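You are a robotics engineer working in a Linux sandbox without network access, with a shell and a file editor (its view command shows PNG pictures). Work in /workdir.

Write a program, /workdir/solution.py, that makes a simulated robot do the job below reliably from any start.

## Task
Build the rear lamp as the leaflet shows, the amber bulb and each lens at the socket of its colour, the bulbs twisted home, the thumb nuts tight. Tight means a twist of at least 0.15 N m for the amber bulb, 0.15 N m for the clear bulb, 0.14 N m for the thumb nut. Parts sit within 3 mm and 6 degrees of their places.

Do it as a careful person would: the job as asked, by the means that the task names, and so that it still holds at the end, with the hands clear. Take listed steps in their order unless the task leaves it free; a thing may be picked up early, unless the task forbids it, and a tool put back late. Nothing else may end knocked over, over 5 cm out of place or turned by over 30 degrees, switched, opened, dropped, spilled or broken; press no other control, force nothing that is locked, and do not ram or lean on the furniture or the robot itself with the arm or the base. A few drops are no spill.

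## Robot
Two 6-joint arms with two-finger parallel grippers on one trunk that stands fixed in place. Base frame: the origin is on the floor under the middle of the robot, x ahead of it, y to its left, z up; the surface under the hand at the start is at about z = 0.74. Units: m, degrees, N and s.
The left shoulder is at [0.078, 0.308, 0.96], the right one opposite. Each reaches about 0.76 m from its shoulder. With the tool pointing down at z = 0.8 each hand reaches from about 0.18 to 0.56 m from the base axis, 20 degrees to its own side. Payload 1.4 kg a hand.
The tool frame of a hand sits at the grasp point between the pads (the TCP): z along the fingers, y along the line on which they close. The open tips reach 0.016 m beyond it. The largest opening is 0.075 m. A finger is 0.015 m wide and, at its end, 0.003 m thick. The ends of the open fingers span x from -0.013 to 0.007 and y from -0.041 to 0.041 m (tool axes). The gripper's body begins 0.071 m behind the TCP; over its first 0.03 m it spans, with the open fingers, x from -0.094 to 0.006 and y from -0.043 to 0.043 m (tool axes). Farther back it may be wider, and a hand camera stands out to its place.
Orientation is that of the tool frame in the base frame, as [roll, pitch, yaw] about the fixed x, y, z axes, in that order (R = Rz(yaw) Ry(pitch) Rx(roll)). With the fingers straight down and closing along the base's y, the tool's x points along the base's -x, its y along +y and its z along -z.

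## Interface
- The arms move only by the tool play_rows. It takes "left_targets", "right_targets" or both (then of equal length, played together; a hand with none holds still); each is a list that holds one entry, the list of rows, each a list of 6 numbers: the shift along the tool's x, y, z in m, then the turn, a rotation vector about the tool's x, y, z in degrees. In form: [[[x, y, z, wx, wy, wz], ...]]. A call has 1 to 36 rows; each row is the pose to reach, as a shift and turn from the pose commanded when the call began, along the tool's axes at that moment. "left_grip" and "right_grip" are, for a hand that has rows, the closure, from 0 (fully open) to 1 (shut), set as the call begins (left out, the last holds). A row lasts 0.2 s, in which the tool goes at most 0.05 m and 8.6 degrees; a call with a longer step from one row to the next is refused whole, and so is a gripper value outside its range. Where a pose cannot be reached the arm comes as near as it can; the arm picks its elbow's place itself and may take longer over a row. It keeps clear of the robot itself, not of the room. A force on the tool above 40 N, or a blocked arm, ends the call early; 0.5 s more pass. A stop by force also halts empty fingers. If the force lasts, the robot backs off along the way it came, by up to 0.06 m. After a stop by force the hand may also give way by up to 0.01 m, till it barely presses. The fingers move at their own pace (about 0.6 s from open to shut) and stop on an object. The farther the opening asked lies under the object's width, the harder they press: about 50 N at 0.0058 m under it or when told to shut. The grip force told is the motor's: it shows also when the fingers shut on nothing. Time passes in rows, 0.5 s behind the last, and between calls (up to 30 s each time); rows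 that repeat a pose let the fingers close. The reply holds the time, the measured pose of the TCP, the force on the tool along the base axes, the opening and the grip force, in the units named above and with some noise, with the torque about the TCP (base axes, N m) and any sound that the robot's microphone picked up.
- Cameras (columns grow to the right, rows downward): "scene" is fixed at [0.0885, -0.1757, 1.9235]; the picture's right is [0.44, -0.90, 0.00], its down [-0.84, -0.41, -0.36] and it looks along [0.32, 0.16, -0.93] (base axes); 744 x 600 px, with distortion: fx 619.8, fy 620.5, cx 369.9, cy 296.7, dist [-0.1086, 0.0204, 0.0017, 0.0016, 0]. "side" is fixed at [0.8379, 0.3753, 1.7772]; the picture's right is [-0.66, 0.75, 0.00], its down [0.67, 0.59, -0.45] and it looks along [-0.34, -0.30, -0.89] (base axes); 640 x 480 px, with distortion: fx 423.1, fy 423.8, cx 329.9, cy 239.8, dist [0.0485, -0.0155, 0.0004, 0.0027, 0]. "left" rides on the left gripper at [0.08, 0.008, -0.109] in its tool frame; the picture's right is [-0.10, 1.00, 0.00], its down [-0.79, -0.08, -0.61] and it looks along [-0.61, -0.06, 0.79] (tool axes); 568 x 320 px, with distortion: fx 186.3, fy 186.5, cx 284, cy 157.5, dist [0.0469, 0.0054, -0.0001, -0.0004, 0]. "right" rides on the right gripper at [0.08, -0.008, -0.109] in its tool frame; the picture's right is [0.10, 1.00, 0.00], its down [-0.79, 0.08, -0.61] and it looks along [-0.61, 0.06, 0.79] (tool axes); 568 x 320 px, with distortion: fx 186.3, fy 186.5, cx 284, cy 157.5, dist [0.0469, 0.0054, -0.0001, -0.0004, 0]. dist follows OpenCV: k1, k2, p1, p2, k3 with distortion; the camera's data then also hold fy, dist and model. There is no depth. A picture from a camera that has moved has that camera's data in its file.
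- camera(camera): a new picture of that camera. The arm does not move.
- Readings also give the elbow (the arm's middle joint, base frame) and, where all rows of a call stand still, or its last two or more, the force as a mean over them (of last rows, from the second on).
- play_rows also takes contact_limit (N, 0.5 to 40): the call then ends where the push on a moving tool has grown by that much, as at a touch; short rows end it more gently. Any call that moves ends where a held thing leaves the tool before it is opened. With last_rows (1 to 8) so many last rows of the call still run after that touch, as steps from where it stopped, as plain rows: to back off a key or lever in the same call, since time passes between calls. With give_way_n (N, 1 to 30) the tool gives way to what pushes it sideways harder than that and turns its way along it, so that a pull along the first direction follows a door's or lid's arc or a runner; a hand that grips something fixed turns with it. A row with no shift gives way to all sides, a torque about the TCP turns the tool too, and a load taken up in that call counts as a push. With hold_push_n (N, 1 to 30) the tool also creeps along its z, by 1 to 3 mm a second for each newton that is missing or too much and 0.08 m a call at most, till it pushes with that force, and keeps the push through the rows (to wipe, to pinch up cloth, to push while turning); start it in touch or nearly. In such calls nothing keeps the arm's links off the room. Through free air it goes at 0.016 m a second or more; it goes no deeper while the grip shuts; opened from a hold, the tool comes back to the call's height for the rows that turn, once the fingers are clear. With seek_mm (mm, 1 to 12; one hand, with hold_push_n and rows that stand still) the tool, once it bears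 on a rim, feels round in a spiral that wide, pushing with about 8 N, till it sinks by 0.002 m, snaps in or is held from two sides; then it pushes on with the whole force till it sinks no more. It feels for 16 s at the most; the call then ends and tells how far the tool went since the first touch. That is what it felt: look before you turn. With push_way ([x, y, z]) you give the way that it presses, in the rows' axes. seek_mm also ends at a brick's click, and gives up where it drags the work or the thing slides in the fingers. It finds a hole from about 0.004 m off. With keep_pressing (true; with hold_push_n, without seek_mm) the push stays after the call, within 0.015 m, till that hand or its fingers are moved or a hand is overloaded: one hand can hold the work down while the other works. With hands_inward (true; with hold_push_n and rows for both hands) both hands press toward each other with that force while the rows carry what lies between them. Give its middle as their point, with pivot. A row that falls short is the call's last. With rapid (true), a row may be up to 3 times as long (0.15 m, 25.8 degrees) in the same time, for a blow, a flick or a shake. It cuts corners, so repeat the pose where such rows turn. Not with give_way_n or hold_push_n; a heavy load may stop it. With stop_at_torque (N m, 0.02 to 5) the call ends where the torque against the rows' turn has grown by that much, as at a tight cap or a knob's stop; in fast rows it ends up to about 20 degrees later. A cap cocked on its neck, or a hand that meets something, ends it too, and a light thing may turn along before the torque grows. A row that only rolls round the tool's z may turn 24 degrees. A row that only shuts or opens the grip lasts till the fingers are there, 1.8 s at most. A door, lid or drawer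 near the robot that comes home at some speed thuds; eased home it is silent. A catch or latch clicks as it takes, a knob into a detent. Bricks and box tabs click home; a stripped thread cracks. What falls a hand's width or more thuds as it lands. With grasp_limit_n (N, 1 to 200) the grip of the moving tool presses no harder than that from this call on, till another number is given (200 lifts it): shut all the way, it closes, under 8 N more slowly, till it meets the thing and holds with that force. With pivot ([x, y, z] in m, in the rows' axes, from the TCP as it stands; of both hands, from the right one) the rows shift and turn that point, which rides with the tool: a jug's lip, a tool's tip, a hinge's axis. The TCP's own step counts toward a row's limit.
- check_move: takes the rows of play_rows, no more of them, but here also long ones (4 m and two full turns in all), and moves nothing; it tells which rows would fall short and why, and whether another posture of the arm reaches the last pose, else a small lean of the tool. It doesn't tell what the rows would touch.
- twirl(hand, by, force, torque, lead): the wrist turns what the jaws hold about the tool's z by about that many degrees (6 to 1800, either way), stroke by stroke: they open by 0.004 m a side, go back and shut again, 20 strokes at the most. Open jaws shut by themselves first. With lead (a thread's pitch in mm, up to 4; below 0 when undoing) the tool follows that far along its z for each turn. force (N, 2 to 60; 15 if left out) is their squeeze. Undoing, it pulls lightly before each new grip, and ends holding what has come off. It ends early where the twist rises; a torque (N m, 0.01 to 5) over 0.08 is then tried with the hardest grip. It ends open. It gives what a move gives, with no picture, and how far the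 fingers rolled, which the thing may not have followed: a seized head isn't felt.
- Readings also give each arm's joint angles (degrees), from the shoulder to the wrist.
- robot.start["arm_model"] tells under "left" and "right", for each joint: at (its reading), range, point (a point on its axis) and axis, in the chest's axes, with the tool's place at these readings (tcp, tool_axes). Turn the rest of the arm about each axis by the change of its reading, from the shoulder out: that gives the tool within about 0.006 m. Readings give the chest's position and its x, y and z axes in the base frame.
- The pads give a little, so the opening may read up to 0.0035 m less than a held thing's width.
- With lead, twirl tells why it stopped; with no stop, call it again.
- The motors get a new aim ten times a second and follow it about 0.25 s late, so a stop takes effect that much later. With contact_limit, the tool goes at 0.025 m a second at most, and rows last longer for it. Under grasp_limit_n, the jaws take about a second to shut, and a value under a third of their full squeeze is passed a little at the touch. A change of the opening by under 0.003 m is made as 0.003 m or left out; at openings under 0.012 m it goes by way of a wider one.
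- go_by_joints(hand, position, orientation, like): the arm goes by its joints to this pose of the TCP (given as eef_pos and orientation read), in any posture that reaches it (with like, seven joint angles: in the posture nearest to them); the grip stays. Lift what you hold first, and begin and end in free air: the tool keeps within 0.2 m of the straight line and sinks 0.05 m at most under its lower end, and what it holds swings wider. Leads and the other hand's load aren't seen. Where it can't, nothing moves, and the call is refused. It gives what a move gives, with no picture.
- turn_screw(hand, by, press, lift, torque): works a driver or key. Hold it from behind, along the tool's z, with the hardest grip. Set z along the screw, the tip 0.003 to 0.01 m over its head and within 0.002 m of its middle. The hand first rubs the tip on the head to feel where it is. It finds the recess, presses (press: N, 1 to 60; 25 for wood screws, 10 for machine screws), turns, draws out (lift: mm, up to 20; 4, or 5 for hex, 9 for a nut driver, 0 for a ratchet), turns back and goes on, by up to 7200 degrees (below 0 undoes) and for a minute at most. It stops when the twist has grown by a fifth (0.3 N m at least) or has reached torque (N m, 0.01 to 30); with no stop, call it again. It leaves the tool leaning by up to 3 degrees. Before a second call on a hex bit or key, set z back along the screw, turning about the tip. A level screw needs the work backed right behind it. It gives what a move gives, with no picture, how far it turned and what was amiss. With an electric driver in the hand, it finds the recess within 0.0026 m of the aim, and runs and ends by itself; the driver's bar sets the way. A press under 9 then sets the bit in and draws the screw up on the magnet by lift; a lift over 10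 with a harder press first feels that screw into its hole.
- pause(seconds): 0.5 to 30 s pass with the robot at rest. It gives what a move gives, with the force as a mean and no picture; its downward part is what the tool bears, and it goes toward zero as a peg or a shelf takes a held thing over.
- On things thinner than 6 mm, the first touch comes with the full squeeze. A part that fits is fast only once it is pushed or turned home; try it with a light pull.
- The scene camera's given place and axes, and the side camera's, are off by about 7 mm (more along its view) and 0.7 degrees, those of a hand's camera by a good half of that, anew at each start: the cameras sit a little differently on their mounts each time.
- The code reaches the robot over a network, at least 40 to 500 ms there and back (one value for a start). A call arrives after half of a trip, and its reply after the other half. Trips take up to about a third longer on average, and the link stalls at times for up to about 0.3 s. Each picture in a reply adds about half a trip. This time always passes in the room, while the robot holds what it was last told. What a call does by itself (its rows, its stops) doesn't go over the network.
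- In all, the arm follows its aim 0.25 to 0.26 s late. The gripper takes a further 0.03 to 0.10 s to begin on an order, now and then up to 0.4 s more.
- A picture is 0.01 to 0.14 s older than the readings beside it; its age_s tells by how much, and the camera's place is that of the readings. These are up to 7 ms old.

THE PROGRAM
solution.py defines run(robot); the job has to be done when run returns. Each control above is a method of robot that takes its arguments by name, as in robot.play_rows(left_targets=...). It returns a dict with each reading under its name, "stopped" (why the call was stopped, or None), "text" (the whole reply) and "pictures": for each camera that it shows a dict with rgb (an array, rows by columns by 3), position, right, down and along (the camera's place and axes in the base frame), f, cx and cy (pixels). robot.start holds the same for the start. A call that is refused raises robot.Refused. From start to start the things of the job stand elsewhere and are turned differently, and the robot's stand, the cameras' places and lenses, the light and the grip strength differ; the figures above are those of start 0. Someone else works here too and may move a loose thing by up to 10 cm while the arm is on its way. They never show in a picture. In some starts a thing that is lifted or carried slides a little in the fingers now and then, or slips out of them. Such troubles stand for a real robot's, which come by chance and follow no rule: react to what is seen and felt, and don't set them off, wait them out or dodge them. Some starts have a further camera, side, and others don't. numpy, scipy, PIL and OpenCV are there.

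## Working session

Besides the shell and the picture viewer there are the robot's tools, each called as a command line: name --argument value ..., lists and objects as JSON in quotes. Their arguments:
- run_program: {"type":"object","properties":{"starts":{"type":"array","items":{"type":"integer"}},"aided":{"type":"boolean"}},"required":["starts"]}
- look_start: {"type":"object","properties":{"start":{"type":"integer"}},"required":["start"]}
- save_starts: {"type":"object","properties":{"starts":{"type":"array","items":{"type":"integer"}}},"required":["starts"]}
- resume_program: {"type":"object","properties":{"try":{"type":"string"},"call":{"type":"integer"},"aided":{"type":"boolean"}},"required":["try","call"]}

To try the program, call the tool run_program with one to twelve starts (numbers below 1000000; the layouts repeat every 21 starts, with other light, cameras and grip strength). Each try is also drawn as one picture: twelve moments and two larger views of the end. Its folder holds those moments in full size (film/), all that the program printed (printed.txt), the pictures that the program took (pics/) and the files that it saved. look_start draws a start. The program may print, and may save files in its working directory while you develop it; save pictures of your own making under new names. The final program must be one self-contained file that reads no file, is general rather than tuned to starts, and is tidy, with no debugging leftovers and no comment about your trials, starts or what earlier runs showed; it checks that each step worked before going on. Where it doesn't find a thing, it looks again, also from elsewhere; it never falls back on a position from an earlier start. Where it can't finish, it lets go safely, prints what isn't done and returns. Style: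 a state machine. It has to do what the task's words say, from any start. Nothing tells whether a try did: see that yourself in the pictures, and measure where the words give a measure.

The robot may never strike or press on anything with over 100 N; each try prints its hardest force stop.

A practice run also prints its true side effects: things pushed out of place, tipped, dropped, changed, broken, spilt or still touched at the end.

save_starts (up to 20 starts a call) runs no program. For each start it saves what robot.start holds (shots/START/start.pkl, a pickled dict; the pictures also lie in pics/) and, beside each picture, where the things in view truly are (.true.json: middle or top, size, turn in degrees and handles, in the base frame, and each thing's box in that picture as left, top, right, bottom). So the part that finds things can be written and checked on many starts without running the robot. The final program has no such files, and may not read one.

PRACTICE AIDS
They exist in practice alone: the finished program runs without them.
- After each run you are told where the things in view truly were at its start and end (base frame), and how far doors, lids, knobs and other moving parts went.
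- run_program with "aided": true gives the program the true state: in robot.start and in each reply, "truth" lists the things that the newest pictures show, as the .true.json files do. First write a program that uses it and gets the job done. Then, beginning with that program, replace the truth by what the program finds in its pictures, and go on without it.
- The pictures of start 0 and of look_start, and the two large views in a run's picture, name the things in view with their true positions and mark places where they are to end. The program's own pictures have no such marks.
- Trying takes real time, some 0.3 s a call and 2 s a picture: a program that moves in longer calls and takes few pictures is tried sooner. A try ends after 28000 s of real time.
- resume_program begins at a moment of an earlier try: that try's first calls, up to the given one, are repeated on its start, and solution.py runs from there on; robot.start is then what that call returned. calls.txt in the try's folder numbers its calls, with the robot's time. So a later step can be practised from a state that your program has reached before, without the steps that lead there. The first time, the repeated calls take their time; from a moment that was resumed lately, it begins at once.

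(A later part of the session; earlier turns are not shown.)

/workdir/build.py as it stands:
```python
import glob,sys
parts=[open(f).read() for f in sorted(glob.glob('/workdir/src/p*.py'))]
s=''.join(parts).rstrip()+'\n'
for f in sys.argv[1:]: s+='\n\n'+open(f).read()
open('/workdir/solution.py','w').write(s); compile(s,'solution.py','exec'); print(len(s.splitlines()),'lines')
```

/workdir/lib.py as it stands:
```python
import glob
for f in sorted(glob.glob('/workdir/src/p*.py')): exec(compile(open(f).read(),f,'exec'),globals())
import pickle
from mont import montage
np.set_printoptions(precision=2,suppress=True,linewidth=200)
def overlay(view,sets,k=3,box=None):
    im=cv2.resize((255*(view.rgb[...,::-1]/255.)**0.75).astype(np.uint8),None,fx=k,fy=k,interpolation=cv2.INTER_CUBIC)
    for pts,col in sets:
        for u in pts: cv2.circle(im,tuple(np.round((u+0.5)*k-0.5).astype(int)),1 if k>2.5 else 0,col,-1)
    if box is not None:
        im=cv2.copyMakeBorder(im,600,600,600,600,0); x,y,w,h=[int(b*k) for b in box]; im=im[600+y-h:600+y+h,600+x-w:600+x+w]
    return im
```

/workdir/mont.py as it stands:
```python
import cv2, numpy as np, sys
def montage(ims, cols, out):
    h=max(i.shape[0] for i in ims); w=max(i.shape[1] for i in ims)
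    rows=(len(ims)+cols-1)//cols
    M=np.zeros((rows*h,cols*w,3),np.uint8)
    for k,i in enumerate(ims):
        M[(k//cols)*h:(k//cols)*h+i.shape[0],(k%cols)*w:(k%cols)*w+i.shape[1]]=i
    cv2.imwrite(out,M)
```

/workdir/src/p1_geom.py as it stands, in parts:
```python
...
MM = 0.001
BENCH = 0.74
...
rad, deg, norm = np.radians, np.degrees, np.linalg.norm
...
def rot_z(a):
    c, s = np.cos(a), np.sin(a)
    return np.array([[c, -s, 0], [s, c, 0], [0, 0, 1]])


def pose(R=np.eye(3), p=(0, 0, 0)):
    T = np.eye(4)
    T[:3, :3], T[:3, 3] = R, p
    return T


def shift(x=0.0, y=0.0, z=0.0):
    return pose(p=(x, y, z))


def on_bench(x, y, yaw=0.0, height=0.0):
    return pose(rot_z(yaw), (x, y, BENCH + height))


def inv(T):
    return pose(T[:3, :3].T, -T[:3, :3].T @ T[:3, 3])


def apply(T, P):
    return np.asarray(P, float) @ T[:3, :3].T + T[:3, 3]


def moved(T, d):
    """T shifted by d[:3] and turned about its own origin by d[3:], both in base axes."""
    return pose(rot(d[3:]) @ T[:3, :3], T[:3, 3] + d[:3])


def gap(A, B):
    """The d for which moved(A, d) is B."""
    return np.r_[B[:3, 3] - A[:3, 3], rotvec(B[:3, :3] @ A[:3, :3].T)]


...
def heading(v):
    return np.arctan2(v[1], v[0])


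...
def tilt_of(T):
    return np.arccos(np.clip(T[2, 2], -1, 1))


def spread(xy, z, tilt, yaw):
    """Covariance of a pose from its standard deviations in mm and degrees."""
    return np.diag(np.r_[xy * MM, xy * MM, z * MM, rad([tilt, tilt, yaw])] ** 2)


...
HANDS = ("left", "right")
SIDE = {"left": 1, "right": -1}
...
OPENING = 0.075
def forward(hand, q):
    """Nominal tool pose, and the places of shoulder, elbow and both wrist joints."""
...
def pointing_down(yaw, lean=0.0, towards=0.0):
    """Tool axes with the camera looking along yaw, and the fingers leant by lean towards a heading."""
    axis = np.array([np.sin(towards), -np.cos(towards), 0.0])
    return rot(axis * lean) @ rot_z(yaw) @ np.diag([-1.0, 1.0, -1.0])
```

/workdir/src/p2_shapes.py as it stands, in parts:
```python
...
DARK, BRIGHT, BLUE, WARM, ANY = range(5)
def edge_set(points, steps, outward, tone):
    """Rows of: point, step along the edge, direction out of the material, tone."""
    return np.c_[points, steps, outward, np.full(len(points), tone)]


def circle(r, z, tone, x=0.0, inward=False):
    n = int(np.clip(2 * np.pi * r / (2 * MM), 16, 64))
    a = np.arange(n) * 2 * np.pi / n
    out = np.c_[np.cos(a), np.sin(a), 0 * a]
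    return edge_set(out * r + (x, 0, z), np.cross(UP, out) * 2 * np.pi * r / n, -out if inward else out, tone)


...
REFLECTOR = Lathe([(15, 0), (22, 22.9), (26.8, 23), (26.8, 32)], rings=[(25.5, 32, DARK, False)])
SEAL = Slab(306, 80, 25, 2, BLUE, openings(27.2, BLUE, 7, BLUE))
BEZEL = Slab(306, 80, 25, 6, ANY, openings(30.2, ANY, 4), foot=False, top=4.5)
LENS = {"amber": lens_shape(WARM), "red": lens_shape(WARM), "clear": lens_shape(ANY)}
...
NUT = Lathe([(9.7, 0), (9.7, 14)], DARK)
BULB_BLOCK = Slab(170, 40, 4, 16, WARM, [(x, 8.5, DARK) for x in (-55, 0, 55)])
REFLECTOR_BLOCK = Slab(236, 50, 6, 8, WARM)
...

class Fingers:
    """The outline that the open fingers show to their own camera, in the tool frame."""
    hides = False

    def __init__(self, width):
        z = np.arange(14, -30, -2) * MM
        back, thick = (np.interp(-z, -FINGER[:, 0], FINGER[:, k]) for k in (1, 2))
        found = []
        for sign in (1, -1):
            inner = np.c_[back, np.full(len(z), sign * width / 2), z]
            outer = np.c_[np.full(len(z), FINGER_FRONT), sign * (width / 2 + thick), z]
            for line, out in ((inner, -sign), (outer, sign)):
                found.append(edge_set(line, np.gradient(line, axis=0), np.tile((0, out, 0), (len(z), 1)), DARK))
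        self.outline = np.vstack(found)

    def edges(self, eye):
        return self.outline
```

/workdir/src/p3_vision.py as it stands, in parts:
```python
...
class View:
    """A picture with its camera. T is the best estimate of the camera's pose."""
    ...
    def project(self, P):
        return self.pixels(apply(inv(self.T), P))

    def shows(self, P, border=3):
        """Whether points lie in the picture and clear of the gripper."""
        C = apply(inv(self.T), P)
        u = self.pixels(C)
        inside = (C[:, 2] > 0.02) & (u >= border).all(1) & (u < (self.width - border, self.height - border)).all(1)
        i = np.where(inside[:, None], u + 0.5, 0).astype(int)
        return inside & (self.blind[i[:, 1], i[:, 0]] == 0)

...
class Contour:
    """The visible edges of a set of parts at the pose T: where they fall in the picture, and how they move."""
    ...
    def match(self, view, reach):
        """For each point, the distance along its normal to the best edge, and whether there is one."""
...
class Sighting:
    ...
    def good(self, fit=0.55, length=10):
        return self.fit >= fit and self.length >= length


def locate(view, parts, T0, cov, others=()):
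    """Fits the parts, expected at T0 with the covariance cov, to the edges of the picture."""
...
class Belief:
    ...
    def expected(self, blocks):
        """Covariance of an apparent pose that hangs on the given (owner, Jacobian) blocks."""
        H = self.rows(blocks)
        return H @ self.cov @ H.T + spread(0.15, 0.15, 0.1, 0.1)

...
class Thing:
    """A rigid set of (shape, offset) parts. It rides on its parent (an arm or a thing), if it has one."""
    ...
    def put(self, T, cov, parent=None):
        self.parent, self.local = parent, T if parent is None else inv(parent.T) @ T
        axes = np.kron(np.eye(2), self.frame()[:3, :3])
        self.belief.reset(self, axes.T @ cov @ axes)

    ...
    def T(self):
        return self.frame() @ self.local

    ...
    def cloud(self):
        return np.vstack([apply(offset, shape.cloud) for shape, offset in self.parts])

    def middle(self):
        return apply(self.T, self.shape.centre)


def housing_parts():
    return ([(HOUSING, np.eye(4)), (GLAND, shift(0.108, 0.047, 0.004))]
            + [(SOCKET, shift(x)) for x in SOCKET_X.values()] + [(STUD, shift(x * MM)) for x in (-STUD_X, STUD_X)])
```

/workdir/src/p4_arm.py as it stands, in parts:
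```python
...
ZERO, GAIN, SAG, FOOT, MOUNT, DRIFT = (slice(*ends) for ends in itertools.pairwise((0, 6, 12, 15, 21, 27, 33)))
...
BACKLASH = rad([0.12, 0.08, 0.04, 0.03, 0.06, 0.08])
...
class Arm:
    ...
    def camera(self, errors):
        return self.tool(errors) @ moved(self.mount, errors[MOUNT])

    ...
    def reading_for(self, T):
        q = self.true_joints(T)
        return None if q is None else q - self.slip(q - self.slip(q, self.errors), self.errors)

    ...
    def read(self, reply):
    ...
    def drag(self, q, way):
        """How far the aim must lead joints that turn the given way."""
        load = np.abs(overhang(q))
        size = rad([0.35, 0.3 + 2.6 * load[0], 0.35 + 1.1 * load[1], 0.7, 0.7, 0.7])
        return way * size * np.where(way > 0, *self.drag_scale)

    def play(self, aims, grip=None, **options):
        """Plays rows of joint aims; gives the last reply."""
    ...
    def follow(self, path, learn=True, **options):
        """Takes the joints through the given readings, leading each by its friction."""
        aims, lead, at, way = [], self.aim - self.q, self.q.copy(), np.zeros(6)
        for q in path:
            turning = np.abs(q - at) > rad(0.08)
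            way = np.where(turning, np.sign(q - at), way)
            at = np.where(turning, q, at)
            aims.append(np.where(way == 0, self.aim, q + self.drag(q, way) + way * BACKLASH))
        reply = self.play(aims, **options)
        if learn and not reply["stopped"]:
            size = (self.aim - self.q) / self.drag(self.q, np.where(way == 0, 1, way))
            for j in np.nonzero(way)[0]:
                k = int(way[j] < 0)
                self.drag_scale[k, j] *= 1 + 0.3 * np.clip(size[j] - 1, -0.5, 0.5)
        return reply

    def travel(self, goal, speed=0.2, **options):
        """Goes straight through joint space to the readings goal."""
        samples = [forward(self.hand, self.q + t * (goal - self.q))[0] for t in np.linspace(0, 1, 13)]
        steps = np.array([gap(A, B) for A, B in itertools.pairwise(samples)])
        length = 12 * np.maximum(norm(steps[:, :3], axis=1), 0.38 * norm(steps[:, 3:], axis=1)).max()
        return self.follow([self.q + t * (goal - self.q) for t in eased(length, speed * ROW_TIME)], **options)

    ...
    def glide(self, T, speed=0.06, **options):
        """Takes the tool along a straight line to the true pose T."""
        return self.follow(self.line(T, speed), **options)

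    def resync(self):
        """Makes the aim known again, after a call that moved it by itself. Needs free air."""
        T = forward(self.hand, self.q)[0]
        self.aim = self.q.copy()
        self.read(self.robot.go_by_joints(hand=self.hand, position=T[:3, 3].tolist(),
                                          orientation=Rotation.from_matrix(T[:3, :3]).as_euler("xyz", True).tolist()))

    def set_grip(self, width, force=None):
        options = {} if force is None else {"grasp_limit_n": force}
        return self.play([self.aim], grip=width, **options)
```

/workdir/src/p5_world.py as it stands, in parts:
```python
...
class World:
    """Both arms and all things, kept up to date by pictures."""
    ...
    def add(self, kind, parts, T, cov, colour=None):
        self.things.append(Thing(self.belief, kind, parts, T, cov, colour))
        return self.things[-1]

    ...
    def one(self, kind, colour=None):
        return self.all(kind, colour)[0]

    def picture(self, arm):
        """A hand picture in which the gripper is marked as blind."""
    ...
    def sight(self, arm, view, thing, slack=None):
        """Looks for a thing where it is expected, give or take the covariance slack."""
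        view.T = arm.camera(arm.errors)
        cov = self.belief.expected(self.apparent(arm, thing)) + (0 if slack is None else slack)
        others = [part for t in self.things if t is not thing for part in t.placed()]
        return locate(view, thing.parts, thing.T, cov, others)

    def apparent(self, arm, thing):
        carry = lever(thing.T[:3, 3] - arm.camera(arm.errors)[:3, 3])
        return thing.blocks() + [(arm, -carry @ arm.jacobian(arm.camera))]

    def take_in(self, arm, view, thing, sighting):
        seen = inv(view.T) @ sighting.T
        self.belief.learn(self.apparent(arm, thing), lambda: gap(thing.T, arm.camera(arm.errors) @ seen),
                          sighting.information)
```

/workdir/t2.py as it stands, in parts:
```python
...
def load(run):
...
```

View /workdir/v/m1.png

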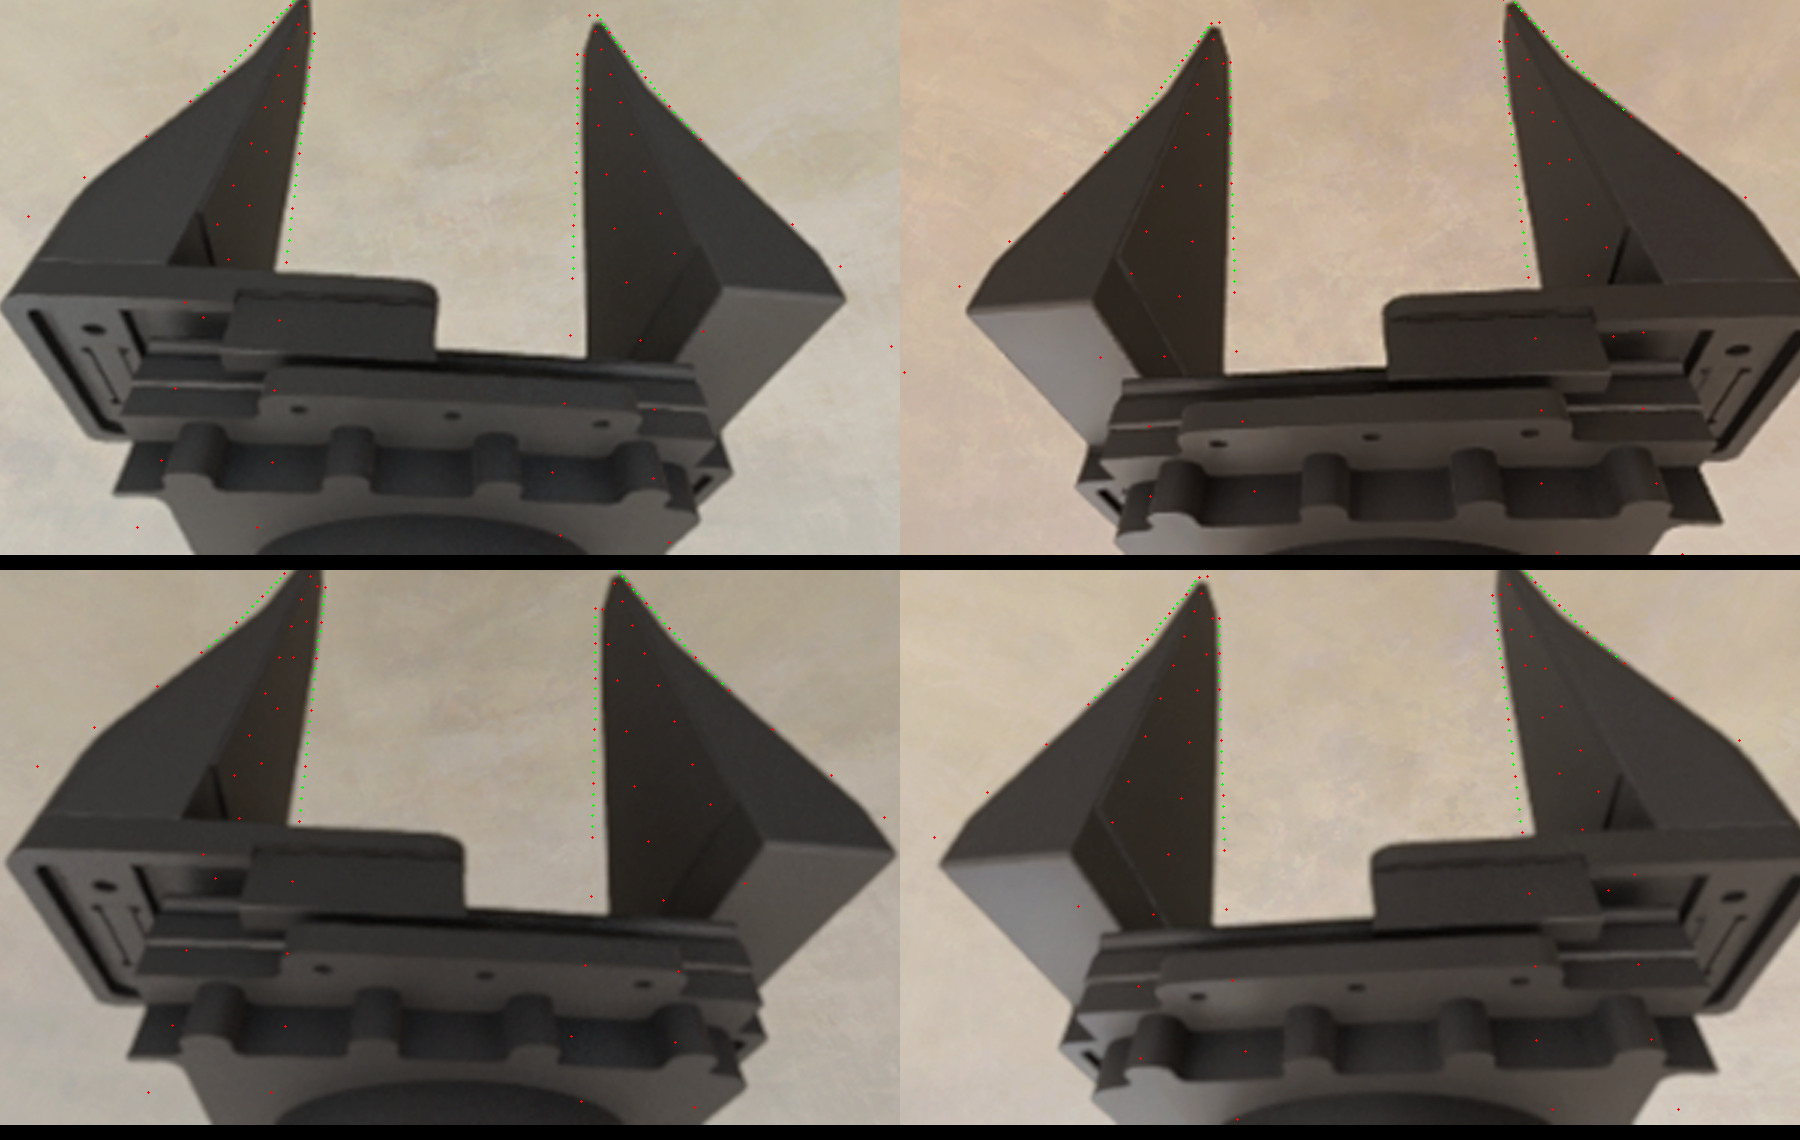

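```bash
cd /workdir; cat > e3.py <<'E'
from lib import *
from scipy.optimize import least_squares
K=pickle.load(open('e1.pkl','rb'))
V=[]
for r,h,p,M,med,hi in K:
    p=dict(p); p['rgb']=hi; v=View(p); v.T=M; V.append(v)
# polyline from the base of the outer edge over the tip down the inner edge: x, offset from the pad face, z
P0=np.array([(6.5,15,-30),(6.5,8.5,-12),(6.5,4.5,1),(6.5,2.2,13),(5,1.5,15),(4,0,15),(-6,0,15),(-13,0,8),(-28,0.5,-10),(-47,1.5,-30)],float)
class F:
    hides=False
    def __init__(s,P,width=.075):
        out=[]
        for sign in(1,-1):
            Q=P*MM*(1,sign,1)+(0,sign*width/2,0)
            for i,(a,b) in enumerate(zip(Q,Q[1:])):
                n=int(np.ceil(norm(P0[i]-P0[i+1])/2)); o=(0,sign,0) if i<4 else (1,0,1) if i==4 else (0,-sign,0)
                out.append(edge_set(a+np.outer((np.arange(n)+.5)/n,b-a),np.tile((b-a)/n,(n,1)),np.tile(o,(n,1)),DARK))
        s.E=np.vstack(out)
    def edges(s,e): return s.E
free=np.zeros(P0.shape,bool); free[:4,1]=1; free[2,2]=1; free[3:7,2]=1; free[4:7,0]=1; free[4,1]=1; free[7:,1]=1
def un(x):
    P=P0.copy(); P[free]+=x[:free.sum()]; return P,x[free.sum():].reshape(-1,6)
x=np.zeros(free.sum()+6*len(V)); sc=np.r_[[MM]*3,rad([1]*3)]
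for reach in(5,3,2,2):
    P,D=un(x); tg=[]
    for v,k,d in zip(V,K,D):
        v.T=moved(k[3],d*sc); c=Contour(v,[(F(P),np.eye(4))],np.eye(4)); m,f=c.match(v,reach); tg.append((c.at+c.normal*m[:,None],c.normal,f))
    def res(x):
        P,D=un(x); E=F(P).E[:,:3]; o=[x[:free.sum()]/3,(D/[.3,.9,.8,.12,.1,.12]).ravel()]
        for v,k,d,(at,n,f) in zip(V,K,D,tg):
            v.T=moved(k[3],d*sc); o.append((((v.project(E)-at)*n).sum(1)*f)/.3)
        return np.concatenate(o)
    r=least_squares(res,x,loss='soft_l1'); x=r.x; print(np.std(r.fun[60:])*.3)
P,D=un(x); print(P); print(D)
ims=[]
for v,k,d in list(zip(V,K,D))[:2]:
    v.T=moved(k[3],d*sc); ims.append(overlay(v,[(v.project(F(P).E[:,:3]),(0,255,0))],5,(284,180,90,55)))
montage(ims,2,'v/m1.png')
E
python3 e3.py
```

```text
0.1304798547836089
0.12513251564396852
0.12412477849508147
0.1260645223294763
[[  6.5   15.08 -30.  ]
 [  6.5    7.5  -12.  ]
 [  6.5    5.1    1.11]
 [  6.5    2.76  13.96]
 [  5.22   3.19  16.55]
 [  6.9    0.    14.07]
 [ -3.31   0.    14.67]
 [-13.     0.48   8.  ]
 [-28.     1.1  -10.  ]
 [-47.     2.61 -30.  ]]
[[-0.11 -0.22  2.15  0.04 -0.    0.01]
 [ 0.35 -0.47  0.11 -0.01  0.02 -0.06]
 [-0.3  -0.22  2.86  0.02  0.04  0.01]
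 [ 0.08 -0.53  0.99 -0.07  0.12 -0.03]
 [ 0.18  0.22  1.33 -0.06  0.01  0.27]
 [ 0.25 -0.38  1.52 -0.1   0.05 -0.  ]]
```

View /workdir/v/m1.png

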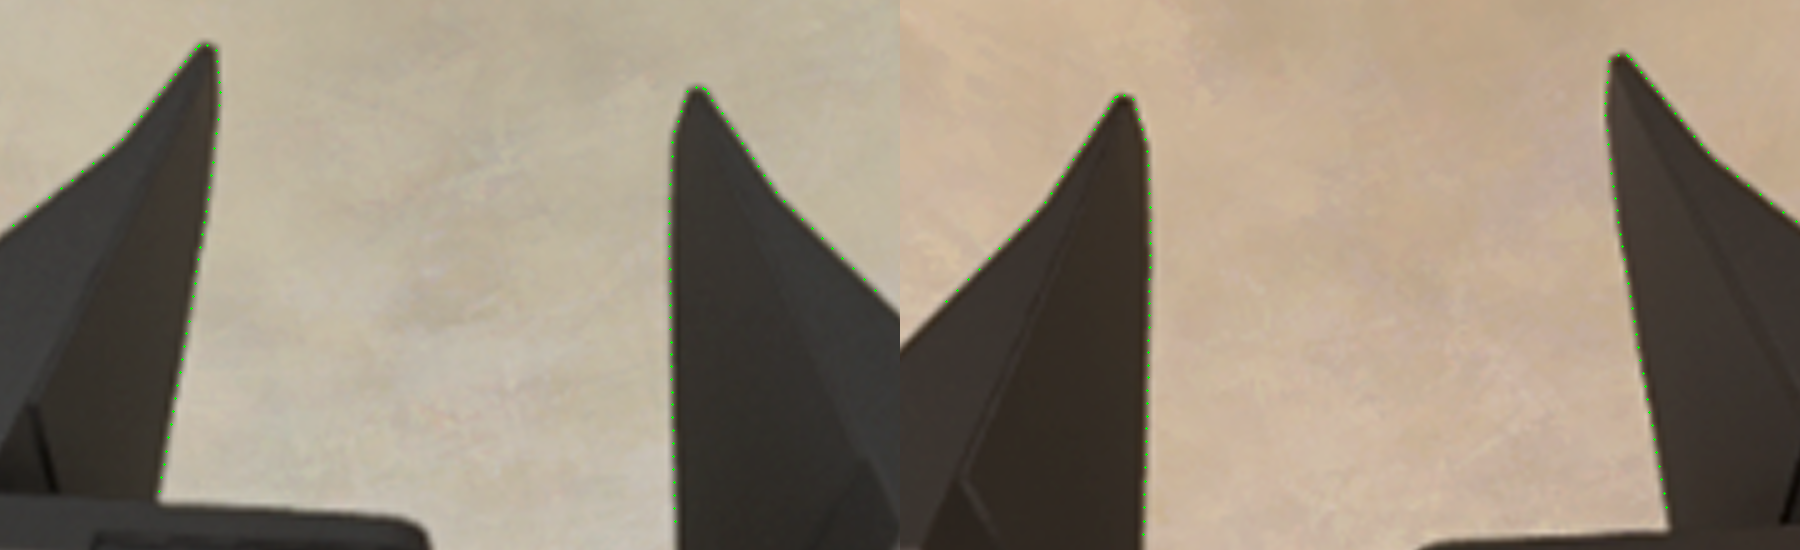

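```bash
cd /workdir; python3 - <<'E'
s=open('src/p2_shapes.py').read()
i=s.index('class Fingers:')
s=s[:i]+'''class Fingers:
    """The outline that the open fingers show to their own camera, in the tool frame: up the outer edge, over the
    tip and down the inner edge, as x, distance from the pad's face and z (mm)."""
    CORNERS = np.array([(6.5, 15.1, -30), (6.5, 7.5, -12), (6.5, 5.1, 1.1), (6.5, 2.8, 14), (5.2, 3.2, 16.5),
                        (6.9, 0, 14.1), (-3.3, 0, 14.7), (-13, 0.5, 8), (-28, 1.1, -10), (-47, 2.6, -30)]) * MM
    hides = False

    def __init__(self):
        found = []
        for sign in (1, -1):
            for i, (a, b) in enumerate(itertools.pairwise((self.CORNERS + (0, OPENING / 2, 0)) * (1, sign, 1))):
                n = int(np.ceil(norm(b - a) / (2 * MM)))
                out = (1, 0, 1) if i == 4 else (0, sign if i < 4 else -sign, 0)
                points = a + np.outer((np.arange(n) + 0.5) / n, b - a)
                found.append(edge_set(points, np.tile((b - a) / n, (n, 1)), np.tile(out, (n, 1)), DARK))
        self.outline = np.vstack(found)

    def edges(self, eye):
        return self.outline


'''
open('src/p2_shapes.py','w').write(s)
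s=open('src/p4_arm.py').read()
s=s.replace("q + self.drag(q, way) + way * BACKLASH))","q + self.drag(q, way)))")
s=s.replace("size = rad([0.35, 0.3 + 2.6 * load[0], 0.35 + 1.1 * load[1], 0.7, 0.7, 0.7])","size = rad([0.3, 0.3 + 2.6 * load[0], 0.4 + 1.3 * load[1], 0.7, 0.65, 0.6])")
s=s.replace("""        at = np.where(turning, q, at)
""","""        at = np.where(turning, q, at)
""").replace("aims, lead, at, way = [], self.aim - self.q, self.q.copy(), np.zeros(6)","aims, at, way = [], self.q.copy(), np.zeros(6)")
s=s.replace("turning = np.abs(q - at) > rad(0.08)","turning = np.abs(q - at) > rad(0.08) + BACKLASH")
open('src/p4_arm.py','w').write(s)
s=open('src/p5_world.py').read()
s=s.rstrip()+'''

    def learn_mount(self, arm):
        """Tells from the outline of the open fingers how the camera sits on the hand."""
        view = arm.picture()
        fingers = Thing(self.belief, "fingers", Fingers(), arm.T, spread(0.2, 0.4, 0.1, 0.1))
        fingers.put(arm.T, spread(0.2, 0.4, 0.1, 0.1), arm)
        sighting = locate(view, fingers.parts, fingers.T, self.belief.expected(self.apparent(arm, fingers)))
        if sighting.good(0.6, 60):
            self.take_in(arm, view, fingers, sighting)
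        return sighting.good(0.6, 60)


'''
open('src/p5_world.py','w').write(s)
E
cat > exp/common.py <<'E'
import pickle,sys
np.set_printoptions(precision=2,suppress=True,linewidth=200)
LOG=open('log.txt','w')
def say(*a): print(*a,file=LOG,flush=True)
def overlay(view,sets,k=3,box=None):
    im=cv2.resize((255*(view.rgb[...,::-1]/255.)**0.75).astype(np.uint8),None,fx=k,fy=k,interpolation=cv2.INTER_CUBIC)
    for pts,col in sets:
        for u in pts: cv2.circle(im,tuple(np.round((u+0.5)*k-0.5).astype(int)),0,col,-1)
    return im
class Counting:
    def __init__(s,robot,n=0): s.r,s.n,s.start,s.Refused,s.truth=robot,n,robot.start,robot.Refused,[]
    def __getattr__(s,k):
        if k.startswith('_'): raise AttributeError(k)
        f=getattr(s.r,k)
        def g(**kw):
            s.n+=1; r=f(**kw)
            if r.get('truth'): s.truth=r['truth']
            return r
        return g
def save(W,tag):
    r=W.robot; W.robot=None
    for a in W.arms.values(): a.robot=None
    pickle.dump((W,r.n),open(f'/workdir/ck/{tag}.pkl','wb')); W.robot=r
    for a in W.arms.values(): a.robot=r
    say('CHECKPOINT',tag,'call',r.n); print('CHECKPOINT',tag,'call',r.n)
def load(robot,tag):
    class U(pickle.Unpickler):
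        def find_class(s,m,n): return globals()[n] if n in globals() and not m.startswith('numpy') else super().find_class(m,n)
    W,n=U(open(f'/workdir/ck/{tag}.pkl','rb')).load(); W.robot=Counting(robot,n)
    for a in W.arms.values(): a.robot=W.robot
    return W
def truth(W,*names):
    W.robot.camera(camera='scene'); T=list(W.robot.truth)
    for c in('side',):
        try: W.robot.camera(camera=c); T+=[t for t in W.robot.truth if t not in T]
        except Exception: pass
    out=[t for t in T if any(n in t['name'] for n in names)]
    say('   truth',' | '.join(f"{t['name']} {t['centre']} {t['yaw']} t{t['tilt']}" for t in out)); return out
def look(W,a,tag=None,only=None):
    v=W.picture(a); o=[]; marks=[]
    for t in (only or sorted(W.things,key=lambda t:-t.shape.radius)):
        if not only and(v.shows(apply(t.T,t.cloud())).mean()<.4 or norm(t.middle()-v.T[:3,3])>(.45 if t.shape.radius>.1 else .3) or t.kind=='reflector'): continue
        s=W.sight(a,v,t); d=gap(t.T,s.T)
        if s.good(.55,12): W.take_in(a,v,t,s); marks.append(t)
        o.append(f'{t.name} {s.fit:.2f}/{s.length:.0f} {d[:3]*1e3}')
    say('look',tag,' | '.join(o))
    if tag:
        v.T=a.camera(a.errors); cv2.imwrite(f'L_{tag}.png',overlay(v,[(Contour(v,t.parts,t.T).at,(0,255,0)) for t in W.things if t in marks or t.kind=='reflector'],2))
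    return v
def brief(a,tag=''):
    r=a.reply; lines=[l for l in r['text'].split('\n') if not l.startswith(('time_s','left_','right_','chest','truth','left joints','right joints'))]
    say(tag,'p',a.T[:3,3]*1e3,'F',a.force,'M',a.moment,'w',round(a.width*1e3,1),a.squeeze,'stop',r['stopped'],' '.join(lines)[:400])
def down(x,y,z,yaw=0,lean=0,to=0): return pose(pointing_down(rad(yaw),rad(lean),rad(to)),(x,y,z))
def go(a,T,speed=.2): a.travel(a.reading_for(T),speed)
def world0(robot):
    W=World(Counting(robot)); c=spread(1,.3,.1,.5)
    W.add('housing',housing_parts(),on_bench(.4634,-.1103,rad(172.8)),c); W.add('seal',SEAL,on_bench(.6495,.3061,rad(-89),.017),c); W.add('bezel',BEZEL,on_bench(.584,-.3714,rad(-100.7),.017),c)
    c=spread(.5,.2,.1,.1)
    for k,p in(('red',(.444,-.245)),('amber',(.442,-.479)),('clear',(.427,-.356))): W.add('lens',LENS[k],on_bench(*p),c,k)
    for p in((.479,.098),(.584,.096),(.579,-.001)): W.add('reflector',REFLECTOR,on_bench(*p),c)
    for p in((.36,-.216),(.349,-.401)): W.add('nut',NUT,on_bench(*p),c)
    W.add('rblock',REFLECTOR_BLOCK,on_bench(.4777,.3062,rad(-90)),spread(1,.3,.1,.5)); W.add('bblock',BULB_BLOCK,on_bench(.3833,.2763,rad(-90)),spread(1,.3,.1,.5))
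    return W
PARK={h:down(.22,SIDE[h]*.5,.96) for h in HANDS}
E
cat > exp/x1.py <<'E'
def run(robot):
    W=world0(robot); L,R=W.arms['left'],W.arms['right']
    for a in(L,R): a.resync(); go(a,PARK[a.hand])
    for a,P in((R,[(.45,-.25,.92,0),(.4,-.1,.9,60),(.45,-.3,.88,-60),(.45,-.12,.86,0),(.5,-.35,.86,30,25,0)]),(L,[(.48,.3,.92,0),(.42,.25,.88,-60),(.45,.35,.86,60),(.42,.05,.88,-70),(.5,.25,.86,0,25,0)])):
        for i,p in enumerate(P):
            go(a,down(*p))
            if i==0: say('mount',W.learn_mount(a),a.errors[MOUNT]*1e3)
            look(W,a,f'{a.hand}{i}')
        say(deg(a.errors[ZERO]),a.errors[MOUNT]*1e3); go(a,PARK[a.hand])
    save(W,'cal0')
    H=W.one('housing'); a=R
    # grip the middle socket and lift
    a.set_grip(.030); G=down(*H.T[:2,3],BENCH+.016+.015,deg(heading(H.T[:3,0]))-90)
    go(a,shift(z=.06)@G); look(W,a,'h1'); G=down(*H.T[:2,3],BENCH+.016+.015,deg(heading(H.T[:3,0]))-90)
    a.glide(shift(z=.02)@G); look(W,a,'h2'); a.glide(G,contact_limit=8); brief(a,'down'); a.set_grip(0,200); brief(a,'grip'); look(W,a,'h3')
    a.glide(shift(z=.02)@a.T,.03); brief(a,'lift'); a.read(W.robot.pause(seconds=1)); brief(a,'pause'); truth(W,'housing'); look(W,a,'h4')
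    a.glide(shift(-.06,.08,0)@a.T,.05); brief(a,'move'); truth(W,'housing')
    a.glide(moved(a.T,np.r_[0,0,0,0,0,rad(-60)]),.05); brief(a,'turn'); truth(W,'housing')
    a.glide(shift(z=-.02)@a.T,.03); brief(a,'lower'); a.set_grip(.03); a.glide(shift(z=.08)@a.T); truth(W,'housing'); go(a,PARK['right'])
E
mkdir -p ck; python3 build.py exp/common.py exp/x1.py
```

```text
935 lines
```

run_program --starts '[0]' --aided true

```text
start 0: the program crashed; ended at 54 s after 28 calls; force stops 0; side effects: none; picture: runs/009_start0/film.png
truly, at the start (base frame, m): lamp housing middle [0.462, -0.117, 0.764], turned 173.0 degrees; reflector bowl middle [0.479, 0.098, 0.756], turned -64.0 degrees; amber lens middle [0.442, -0.479, 0.759], turned 168.0 degrees; reflector bowl middle [0.584, 0.096, 0.756], turned 13.0 degrees; red lens middle [0.444, -0.245, 0.759], turned 2.0 degrees; reflector bowl middle [0.579, -0.001, 0.756], turned -159.0 degrees; clear lens middle [0.427, -0.356, 0.759], turned -78.0 degrees; blue seal middle [0.65, 0.306, 0.758], turned -89.0 degrees; chrome bezel middle [0.584, -0.371, 0.76], turned -100.0 degrees; amber bulb middle [0.326, 0.207, 0.751], turned 19.0 degrees; clear bulb middle [0.314, 0.299, 0.751], turned 114.0 degrees; clear bulb middle [0.319, 0.421, 0.751], turned 124.0 degrees; thumb nut middle [0.36, -0.216, 0.747], turned -160.0 degrees; thumb nut middle [0.349, -0.401, 0.747], turned 122.0 degrees; bulb block middle [0.383, 0.276, 0.748], turned -90.0 degrees; reflector block middle [0.478, 0.306, 0.747], turned -90.0 degrees
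truly, at the end (base frame, m): lamp housing middle [0.462, -0.117, 0.764], turned 173.0 degrees; reflector bowl middle [0.479, 0.098, 0.756], turned -64.0 degrees; amber lens middle [0.442, -0.479, 0.759], turned 168.0 degrees; reflector bowl middle [0.584, 0.096, 0.756], turned 13.0 degrees; red lens middle [0.444, -0.245, 0.759], turned 2.0 degrees; reflector bowl middle [0.579, -0.001, 0.756], turned -159.0 degrees; clear lens middle [0.427, -0.356, 0.759], turned -78.0 degrees; blue seal middle [0.65, 0.306, 0.758], turned -89.0 degrees; chrome bezel middle [0.584, -0.371, 0.76], turned -100.0 degrees; amber bulb middle [0.326, 0.207, 0.751], turned 19.0 degrees; clear bulb middle [0.314, 0.299, 0.751], turned 114.0 degrees; clear bulb middle [0.319, 0.421, 0.751], turned 124.0 degrees; thumb nut middle [0.36, -0.216, 0.747], turned -160.0 degrees; thumb nut middle [0.349, -0.401, 0.747], turned 122.0 degrees; bulb block middle [0.383, 0.276, 0.748], turned -90.0 degrees; reflector block middle [0.478, 0.306, 0.747], turned -90.0 degrees
Traceback (most recent call last):
  File "solution.py", line 926, in run
    save(W,'cal0')
    ~~~~^^^^^^^^^^
  File "solution.py", line 873, in save
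    pickle.dump((W,r.n),open(f'/workdir/ck/{tag}.pkl','wb')); W.robot=r
    ~~~~~~~~~~~^^^^^^^^^^^^^^^^^^^^^^^^^^^^^^^^^^^^^^^^^^^^^
_pickle.PicklingError: Can't pickle <class '<run_path>.World'>: import of module '<run_path>' failed
```

```bash
cd /workdir; python3 - <<'E'
s=open('exp/common.py').read()
s=s.replace("def save(W,tag):","""import types
sys.modules['sol']=types.ModuleType('sol')
for _k,_v in list(globals().items()):
    if isinstance(_v,type) and _v.__module__==__name__: _v.__module__='sol'; setattr(sys.modules['sol'],_k,_v)
def save(W,tag):""")
i=s.index("    class U("); j=s.index("; W.robot=Counting(robot,n)")
s=s[:i]+"    W,n=pickle.load(open(f'/workdir/ck/{tag}.pkl','rb'))"+s[j:]
open('exp/common.py','w').write(s)
E
python3 build.py exp/common.py exp/x1.py; cat runs/009_start0/log.txt | cut -c1-400
```

```text
937 lines
mount True [ 3.93 -0.75 -2.68  1.77 -0.88 -1.39]
look right0 housing 1.00/286 [-4.01  1.32 -2.87] | bezel 0.88/262 [ 1.08  0.09 -1.81] | red lens 0.76/106 [ 0.69 -0.38  0.13] | nut 1.00/31 [-0.44 -0.66  0.23]
look right1 housing 0.96/399 [-1.12 -0.25  2.37]
look right2 bezel 0.88/251 [ 1.2  -0.87  0.87] | red lens 0.80/149 [ 0.37 -0.11 -0.25] | clear lens 0.84/92 [ 0.64 -1.47  1.09]
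look right3 housing 0.97/370 [0.12 0.54 0.42] | bezel 0.79/207 [-1.39 -0.21 -0.61] | red lens 0.89/151 [ 0.31 -0.33  0.18]
look right4 housing 0.94/243 [ 2.35 -0.02 -0.43] | bezel 0.75/321 [-0.26 -1.28 -0.45] | red lens 0.87/152 [-0.41  0.23  0.09] | clear lens 0.63/113 [-0.56  0.24 -0.1 ]
[-0.79 -0.19  0.57  2.62 -1.18  2.99] [ 4.28 -0.85 -2.2   1.7  -5.55 -0.99]
mount True [ 5.01 -2.5   0.4   2.37  1.14 -0.82]
look left0 seal 1.00/203 [-14.05   4.04 -14.31] | rblock 1.00/207 [-0.34  0.47  1.33]
look left1 seal 1.00/397 [-5.36  3.24 -1.99] | rblock 1.00/165 [ 0.32 -0.81 -0.18] | bblock 0.74/188 [-0.05  0.21 -0.35]
look left2 seal 1.00/375 [ 1.02  3.38 -1.6 ] | rblock 1.00/189 [ 0.21 -0.45 -0.45] | bblock 0.76/122 [-0.1  -0.46 -0.11]
look left3 housing 1.00/180 [-1.12 -4.65  1.4 ]
look left4 seal 0.99/297 [0.94 1.09 0.07] | rblock 1.00/182 [ 0.63 -0.29 -0.74]
[ 0.68 -0.02 -1.   -4.64  2.41  0.54] [ 5.16 -2.51  0.43  2.05  0.1  -1.77]
```

run_program --starts '[0]' --aided true

```text
start 0: the program crashed; ended at 82 s after 50 calls; force stops 0; side effects: lamp is still touched; picture: runs/010_start0/film.png
truly, at the start (base frame, m): lamp housing middle [0.462, -0.117, 0.764], turned 173.0 degrees; reflector bowl middle [0.479, 0.098, 0.756], turned -64.0 degrees; amber lens middle [0.442, -0.479, 0.759], turned 168.0 degrees; reflector bowl middle [0.584, 0.096, 0.756], turned 13.0 degrees; red lens middle [0.444, -0.245, 0.759], turned 2.0 degrees; reflector bowl middle [0.579, -0.001, 0.756], turned -159.0 degrees; clear lens middle [0.427, -0.356, 0.759], turned -78.0 degrees; blue seal middle [0.65, 0.306, 0.758], turned -89.0 degrees; chrome bezel middle [0.584, -0.371, 0.76], turned -100.0 degrees; amber bulb middle [0.326, 0.207,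 0.751], turned 19.0 degrees; clear bulb middle [0.314, 0.299, 0.751], turned 114.0 degrees; clear bulb middle [0.319, 0.421, 0.751], turned 124.0 degrees; thumb nut middle [0.36, -0.216, 0.747], turned -160.0 degrees; thumb nut middle [0.349, -0.401, 0.747], turned 122.0 degrees; bulb block middle [0.383, 0.276, 0.748], turned -90.0 degrees; reflector block middle [0.478, 0.306, 0.747], turned -90.0 degrees
truly, at the end (base frame, m): lamp housing middle [0.398, -0.041, 0.764], turned 130.0 degrees; reflector bowl middle [0.479, 0.098, 0.756], turned -64.0 degrees; amber lens middle [0.442, -0.479, 0.759], turned 168.0 degrees; reflector bowl middle [0.584, 0.096, 0.756], turned 13.0 degrees; red lens middle [0.444, -0.245, 0.759], turned 2.0 degrees; reflector bowl middle [0.579, -0.001, 0.756], turned -159.0 degrees; clear lens middle [0.427, -0.356, 0.759], turned -78.0 degrees; blue seal middle [0.65, 0.306, 0.758], turned -89.0 degrees; chrome bezel middle [0.584, -0.371, 0.76], turned -100.0 degrees; amber bulb middle [0.326, 0.207, 0.751], turned 19.0 degrees; clear bulb middle [0.314, 0.299, 0.751], turned 114.0 degrees; clear bulb middle [0.319, 0.421, 0.751], turned 124.0 degrees; thumb nut middle [0.36, -0.216, 0.747], turned -160.0 degrees; thumb nut middle [0.349, -0.401, 0.747], turned 122.0 degrees; bulb block middle [0.383, 0.276, 0.748], turned -90.0 degrees; reflector block middle [0.478, 0.306, 0.747], turned -90.0 degrees
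CHECKPOINT cal0 call 28
Traceback (most recent call last):
  File "solution.py", line 937, in run
    a.glide(shift(z=-.02)@a.T,.03); brief(a,'lower'); a.set_grip(.03); a.glide(shift(z=.08)@a.T); truth(W,'housing'); go(a,PARK['right'])
                                                                       ~~~~~~~^^^^^^^^^^^^^^^^^^
  File "solution.py", line 781, in glide
    return self.follow(self.line(T, speed), **options)
           ~~~~~~~~~~~^^^^^^^^^^^^^^^^^^^^^^^^^^^^^^^^
  File "solution.py", line 759, in follow
    reply = self.play(aims, **options)
  File "solution.py", line 745, in play
    reply = self.read(self.robot.play_rows(**{f"{self.hand}_targets": [rows]}, **options))
                      ~~~~~~~~~~~~~~~~~~~~^^^^^^^^^^^^^^^^^^^^^^^^^^^^^^^^^^^^^^^^^^^^^^^
  File "solution.py", line 866, in g
    s.n+=1; r=f(**kw)
              ~^^^^^^
Refused: row 1 steps farther than a row can; nothing moved
```

```bash
cd /workdir; tail -n +15 runs/010_start0/log.txt | cut -c1-500; tail -22 runs/010_start0/calls.txt
```

```text
CHECKPOINT cal0 call 28
look h1 housing 0.93/523 [ 1.29 -0.57  0.5 ]
look h2 housing 0.89/579 [-0.13  0.75  0.45]
down p [ 463.14 -110.2   773.68] F [ 1.1 -1.1  3. ] M [0.01 0.09 0.04] w 30.0 0.0 stop None 
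grip p [ 463.44 -110.49  773.37] F [ 0.3 -0.9  4.5] M [0.18 0.03 0.06] w 20.5 49.6 stop None 
look h3 housing 0.80/580 [ 0.61  0.   -0.19]
lift p [ 458.33 -113.24  778.15] F [ 0.7 -0.1 -7.6] M [ 0.02 -0.04  0.07] w 20.5 50.3 stop None 
pause p [ 457.8  -113.44  778.83] F [ 0.1 -0.8 -6.4] M [ 0.   -0.04  0.02] w 20.5 49.9 stop None 
   truth lamp housing [0.457, -0.119, 0.768] 173.0 t1
look h4 housing 0.24/562 [-0.6  -0.69 -0.64]
move p [402.66 -37.55 774.44] F [-3.8 -6.3 -0.1] M [ 0.06 -0.1   0.01] w 20.5 50.2 stop None 
   truth lamp housing [0.404, -0.044, 0.765] 172.0 t0
turn p [403.64 -36.33 775.22] F [ 2.8  4.  -2.4] M [-0.19 -0.01  0.27] w 19.8 49.8 stop None 
   truth lamp housing [0.398, -0.041, 0.764] 130.0 t0
lower p [403.58 -36.   772.94] F [-0.5  0.8 10.2] M [-0.29 -0.07  0.28] w 19.8 49.8 stop None 
28 54.1 s play_rows
29 55.4 s play_rows
30 59.8 s play_rows
31 59.9 s camera
32 61.9 s play_rows
33 62.0 s camera
34 63.8 s play_rows
35 64.8 s play_rows
36 64.9 s camera
37 66.9 s play_rows
38 68.5 s pause
39 68.6 s camera
40 68.8 s camera
41 69.0 s camera
42 72.2 s play_rows
43 72.3 s camera
44 72.5 s camera
45 77.8 s play_rows
46 77.9 s camera
47 78.1 s camera
48 80.0 s play_rows
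49 81.8 s play_rows
```

View /workdir/runs/010_start0/L_h3.png

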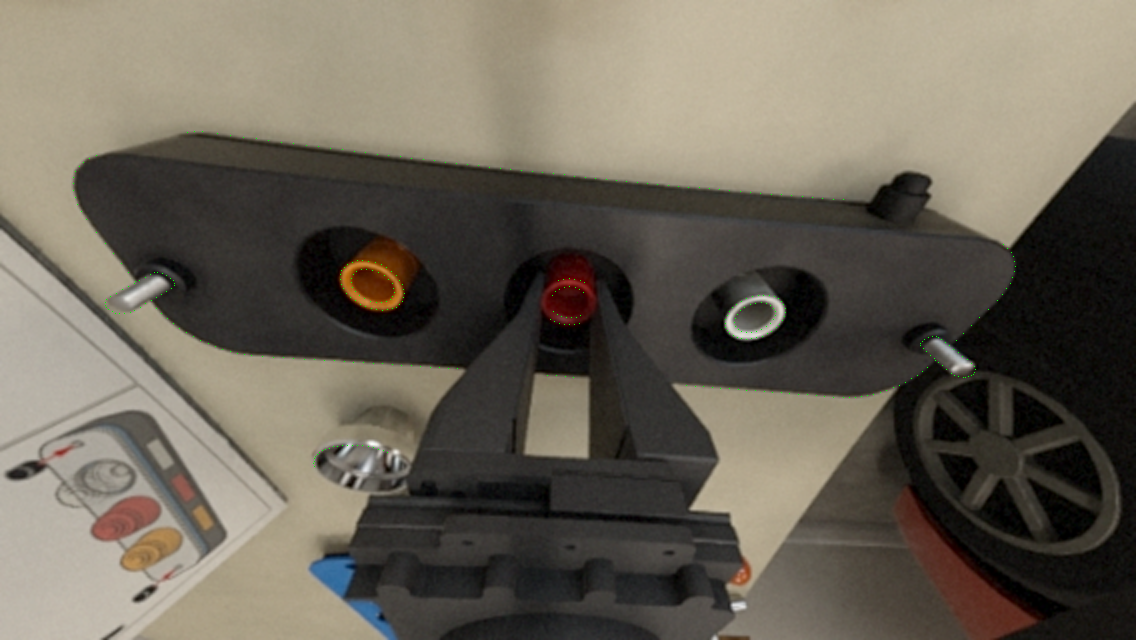

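```bash
cd /workdir; cat > a2.py <<'E'
from lib import *
def jac(h,q):
    T=forward(h,q)[0]; return np.array([gap(T,forward(h,q+d)[0]) for d in np.eye(6)*1e-6]).T/1e-6
for d in sorted(glob.glob('runs/008_start*')):
  L=pickle.load(open(d+'/log.pkl','rb'))
  for h in HANDS:
    X=[];Y=[]
    for l in L:
        if l[0]!=h: continue
        J=jac(h,l[3]); A=np.linalg.inv(J.T)[:3]*(l[4]-l[3]); X.append(np.c_[A,np.eye(3)]); Y.append(l[8])
    X=np.vstack(X);Y=np.concatenate(Y); k=np.linalg.lstsq(X,Y,rcond=None)[0]; print(d,h,k,np.std(Y-X@k),np.std(Y))
E
python3 a2.py
```

```text
runs/008_start0 left [-24.34 -21.13 -18.19  -3.49  11.51  -2.69  -0.16   0.01  -0.19] 1.2021390164665766 2.2930508848510587
runs/008_start0 right [-32.81 -26.01 -18.72  -2.31   3.78  -2.78   0.15  -0.06   0.08] 1.0937678353610474 2.4852170076127984
runs/008_start5 left [-38.01 -29.13 -25.19  -1.79  -0.4   -2.09  -0.14  -0.03  -0.05] 0.8861530586850044 2.448803704211228
runs/008_start5 right [-34.56 -27.07 -24.24  -1.78  12.64  -1.69   0.03   0.02  -0.07] 0.9402921739674197 2.4150313172425957
runs/008_start9 left [-31.92 -27.88 -23.14  -4.2    2.1   -4.06  -0.39  -0.01  -0.21] 1.1136332132444908 2.704331161207602
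runs/008_start9 right [-26.84 -24.18 -23.55  -2.74  -0.68  -1.68   0.23  -0.07   0.1 ] 1.0570376814451006 2.4077220708364093
```

```bash
cd /workdir; cat > exp/x2.py <<'E'
def run(robot):
    W=load(robot,'cal0'); L,R=W.arms['left'],W.arms['right']
    H=W.one('housing'); a=R
    def lead(tag): brief(a,tag); say('     q',deg(a.q),'lead',deg(a.aim-a.q))
    def G(): return down(*H.T[:2,3],BENCH+.016+.015,deg(heading(H.T[:3,0]))-180)
    a.set_grip(.030)
    go(a,shift(z=.06)@G()); look(W,a,'h1')
    a.glide(shift(z=.02)@G()); look(W,a,'h2'); a.glide(G()); lead('down'); a.set_grip(0,200); lead('grip')
    H.put(H.T,spread(1,1,1,1),a); G0=a.T.copy()
    a.play([a.reading_for(shift(z=z)@G0) for z in np.linspace(.005,.06,12)]); lead('lift'); truth(W,'housing'); look(W,a,'h4',[H]); say(H.T[:3,3],deg(tilt_of(H.T)))
    T=pose(rot_z(rad(-82.8))@G0[:3,:3],(.39,-.02,G0[2,3]+.06)); q0=a.aim.copy(); q1=a.reading_for(T)
    a.play([q0+t*(q1-q0) for t in np.linspace(0,1,25)[1:]]); lead('carry'); truth(W,'housing'); look(W,a,'h5',[H])
    a.play([a.reading_for(shift(z=-z)@T) for z in np.linspace(.005,.06,12)]); lead('lower'); a.set_grip(.03); lead('open')
    H.put(on_bench(*H.T[:2,3],heading(H.T[:3,0])),spread(3,.3,.1,3))
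    a.glide(shift(z=.08)@a.T); lead('up'); truth(W,'housing'); a.set_grip(.075); look(W,a,'h6')
    # touch the bench
    go(a,down(.36,-.30,.80)); a.set_grip(0); a.glide(down(.36,-.30,.77)); lead('above'); a.glide(down(.36,-.30,.74),.02,contact_limit=5); lead('touch'); say(a.reply['text'])
    a.read(W.robot.play_rows(right_targets=[[[0]*6]*3])); lead('zero'); a.read(W.robot.play_rows(right_targets=[[[0,0,-.01,0,0,0],[0,0,-.02,0,0,0]]])); lead('up20')
    a.resync(); a.glide(down(.36,-.30,.85)); a.set_grip(.075); go(a,PARK['right'])
    save(W,'moved0')
E
python3 build.py exp/common.py exp/x2.py
```

```text
938 lines
```

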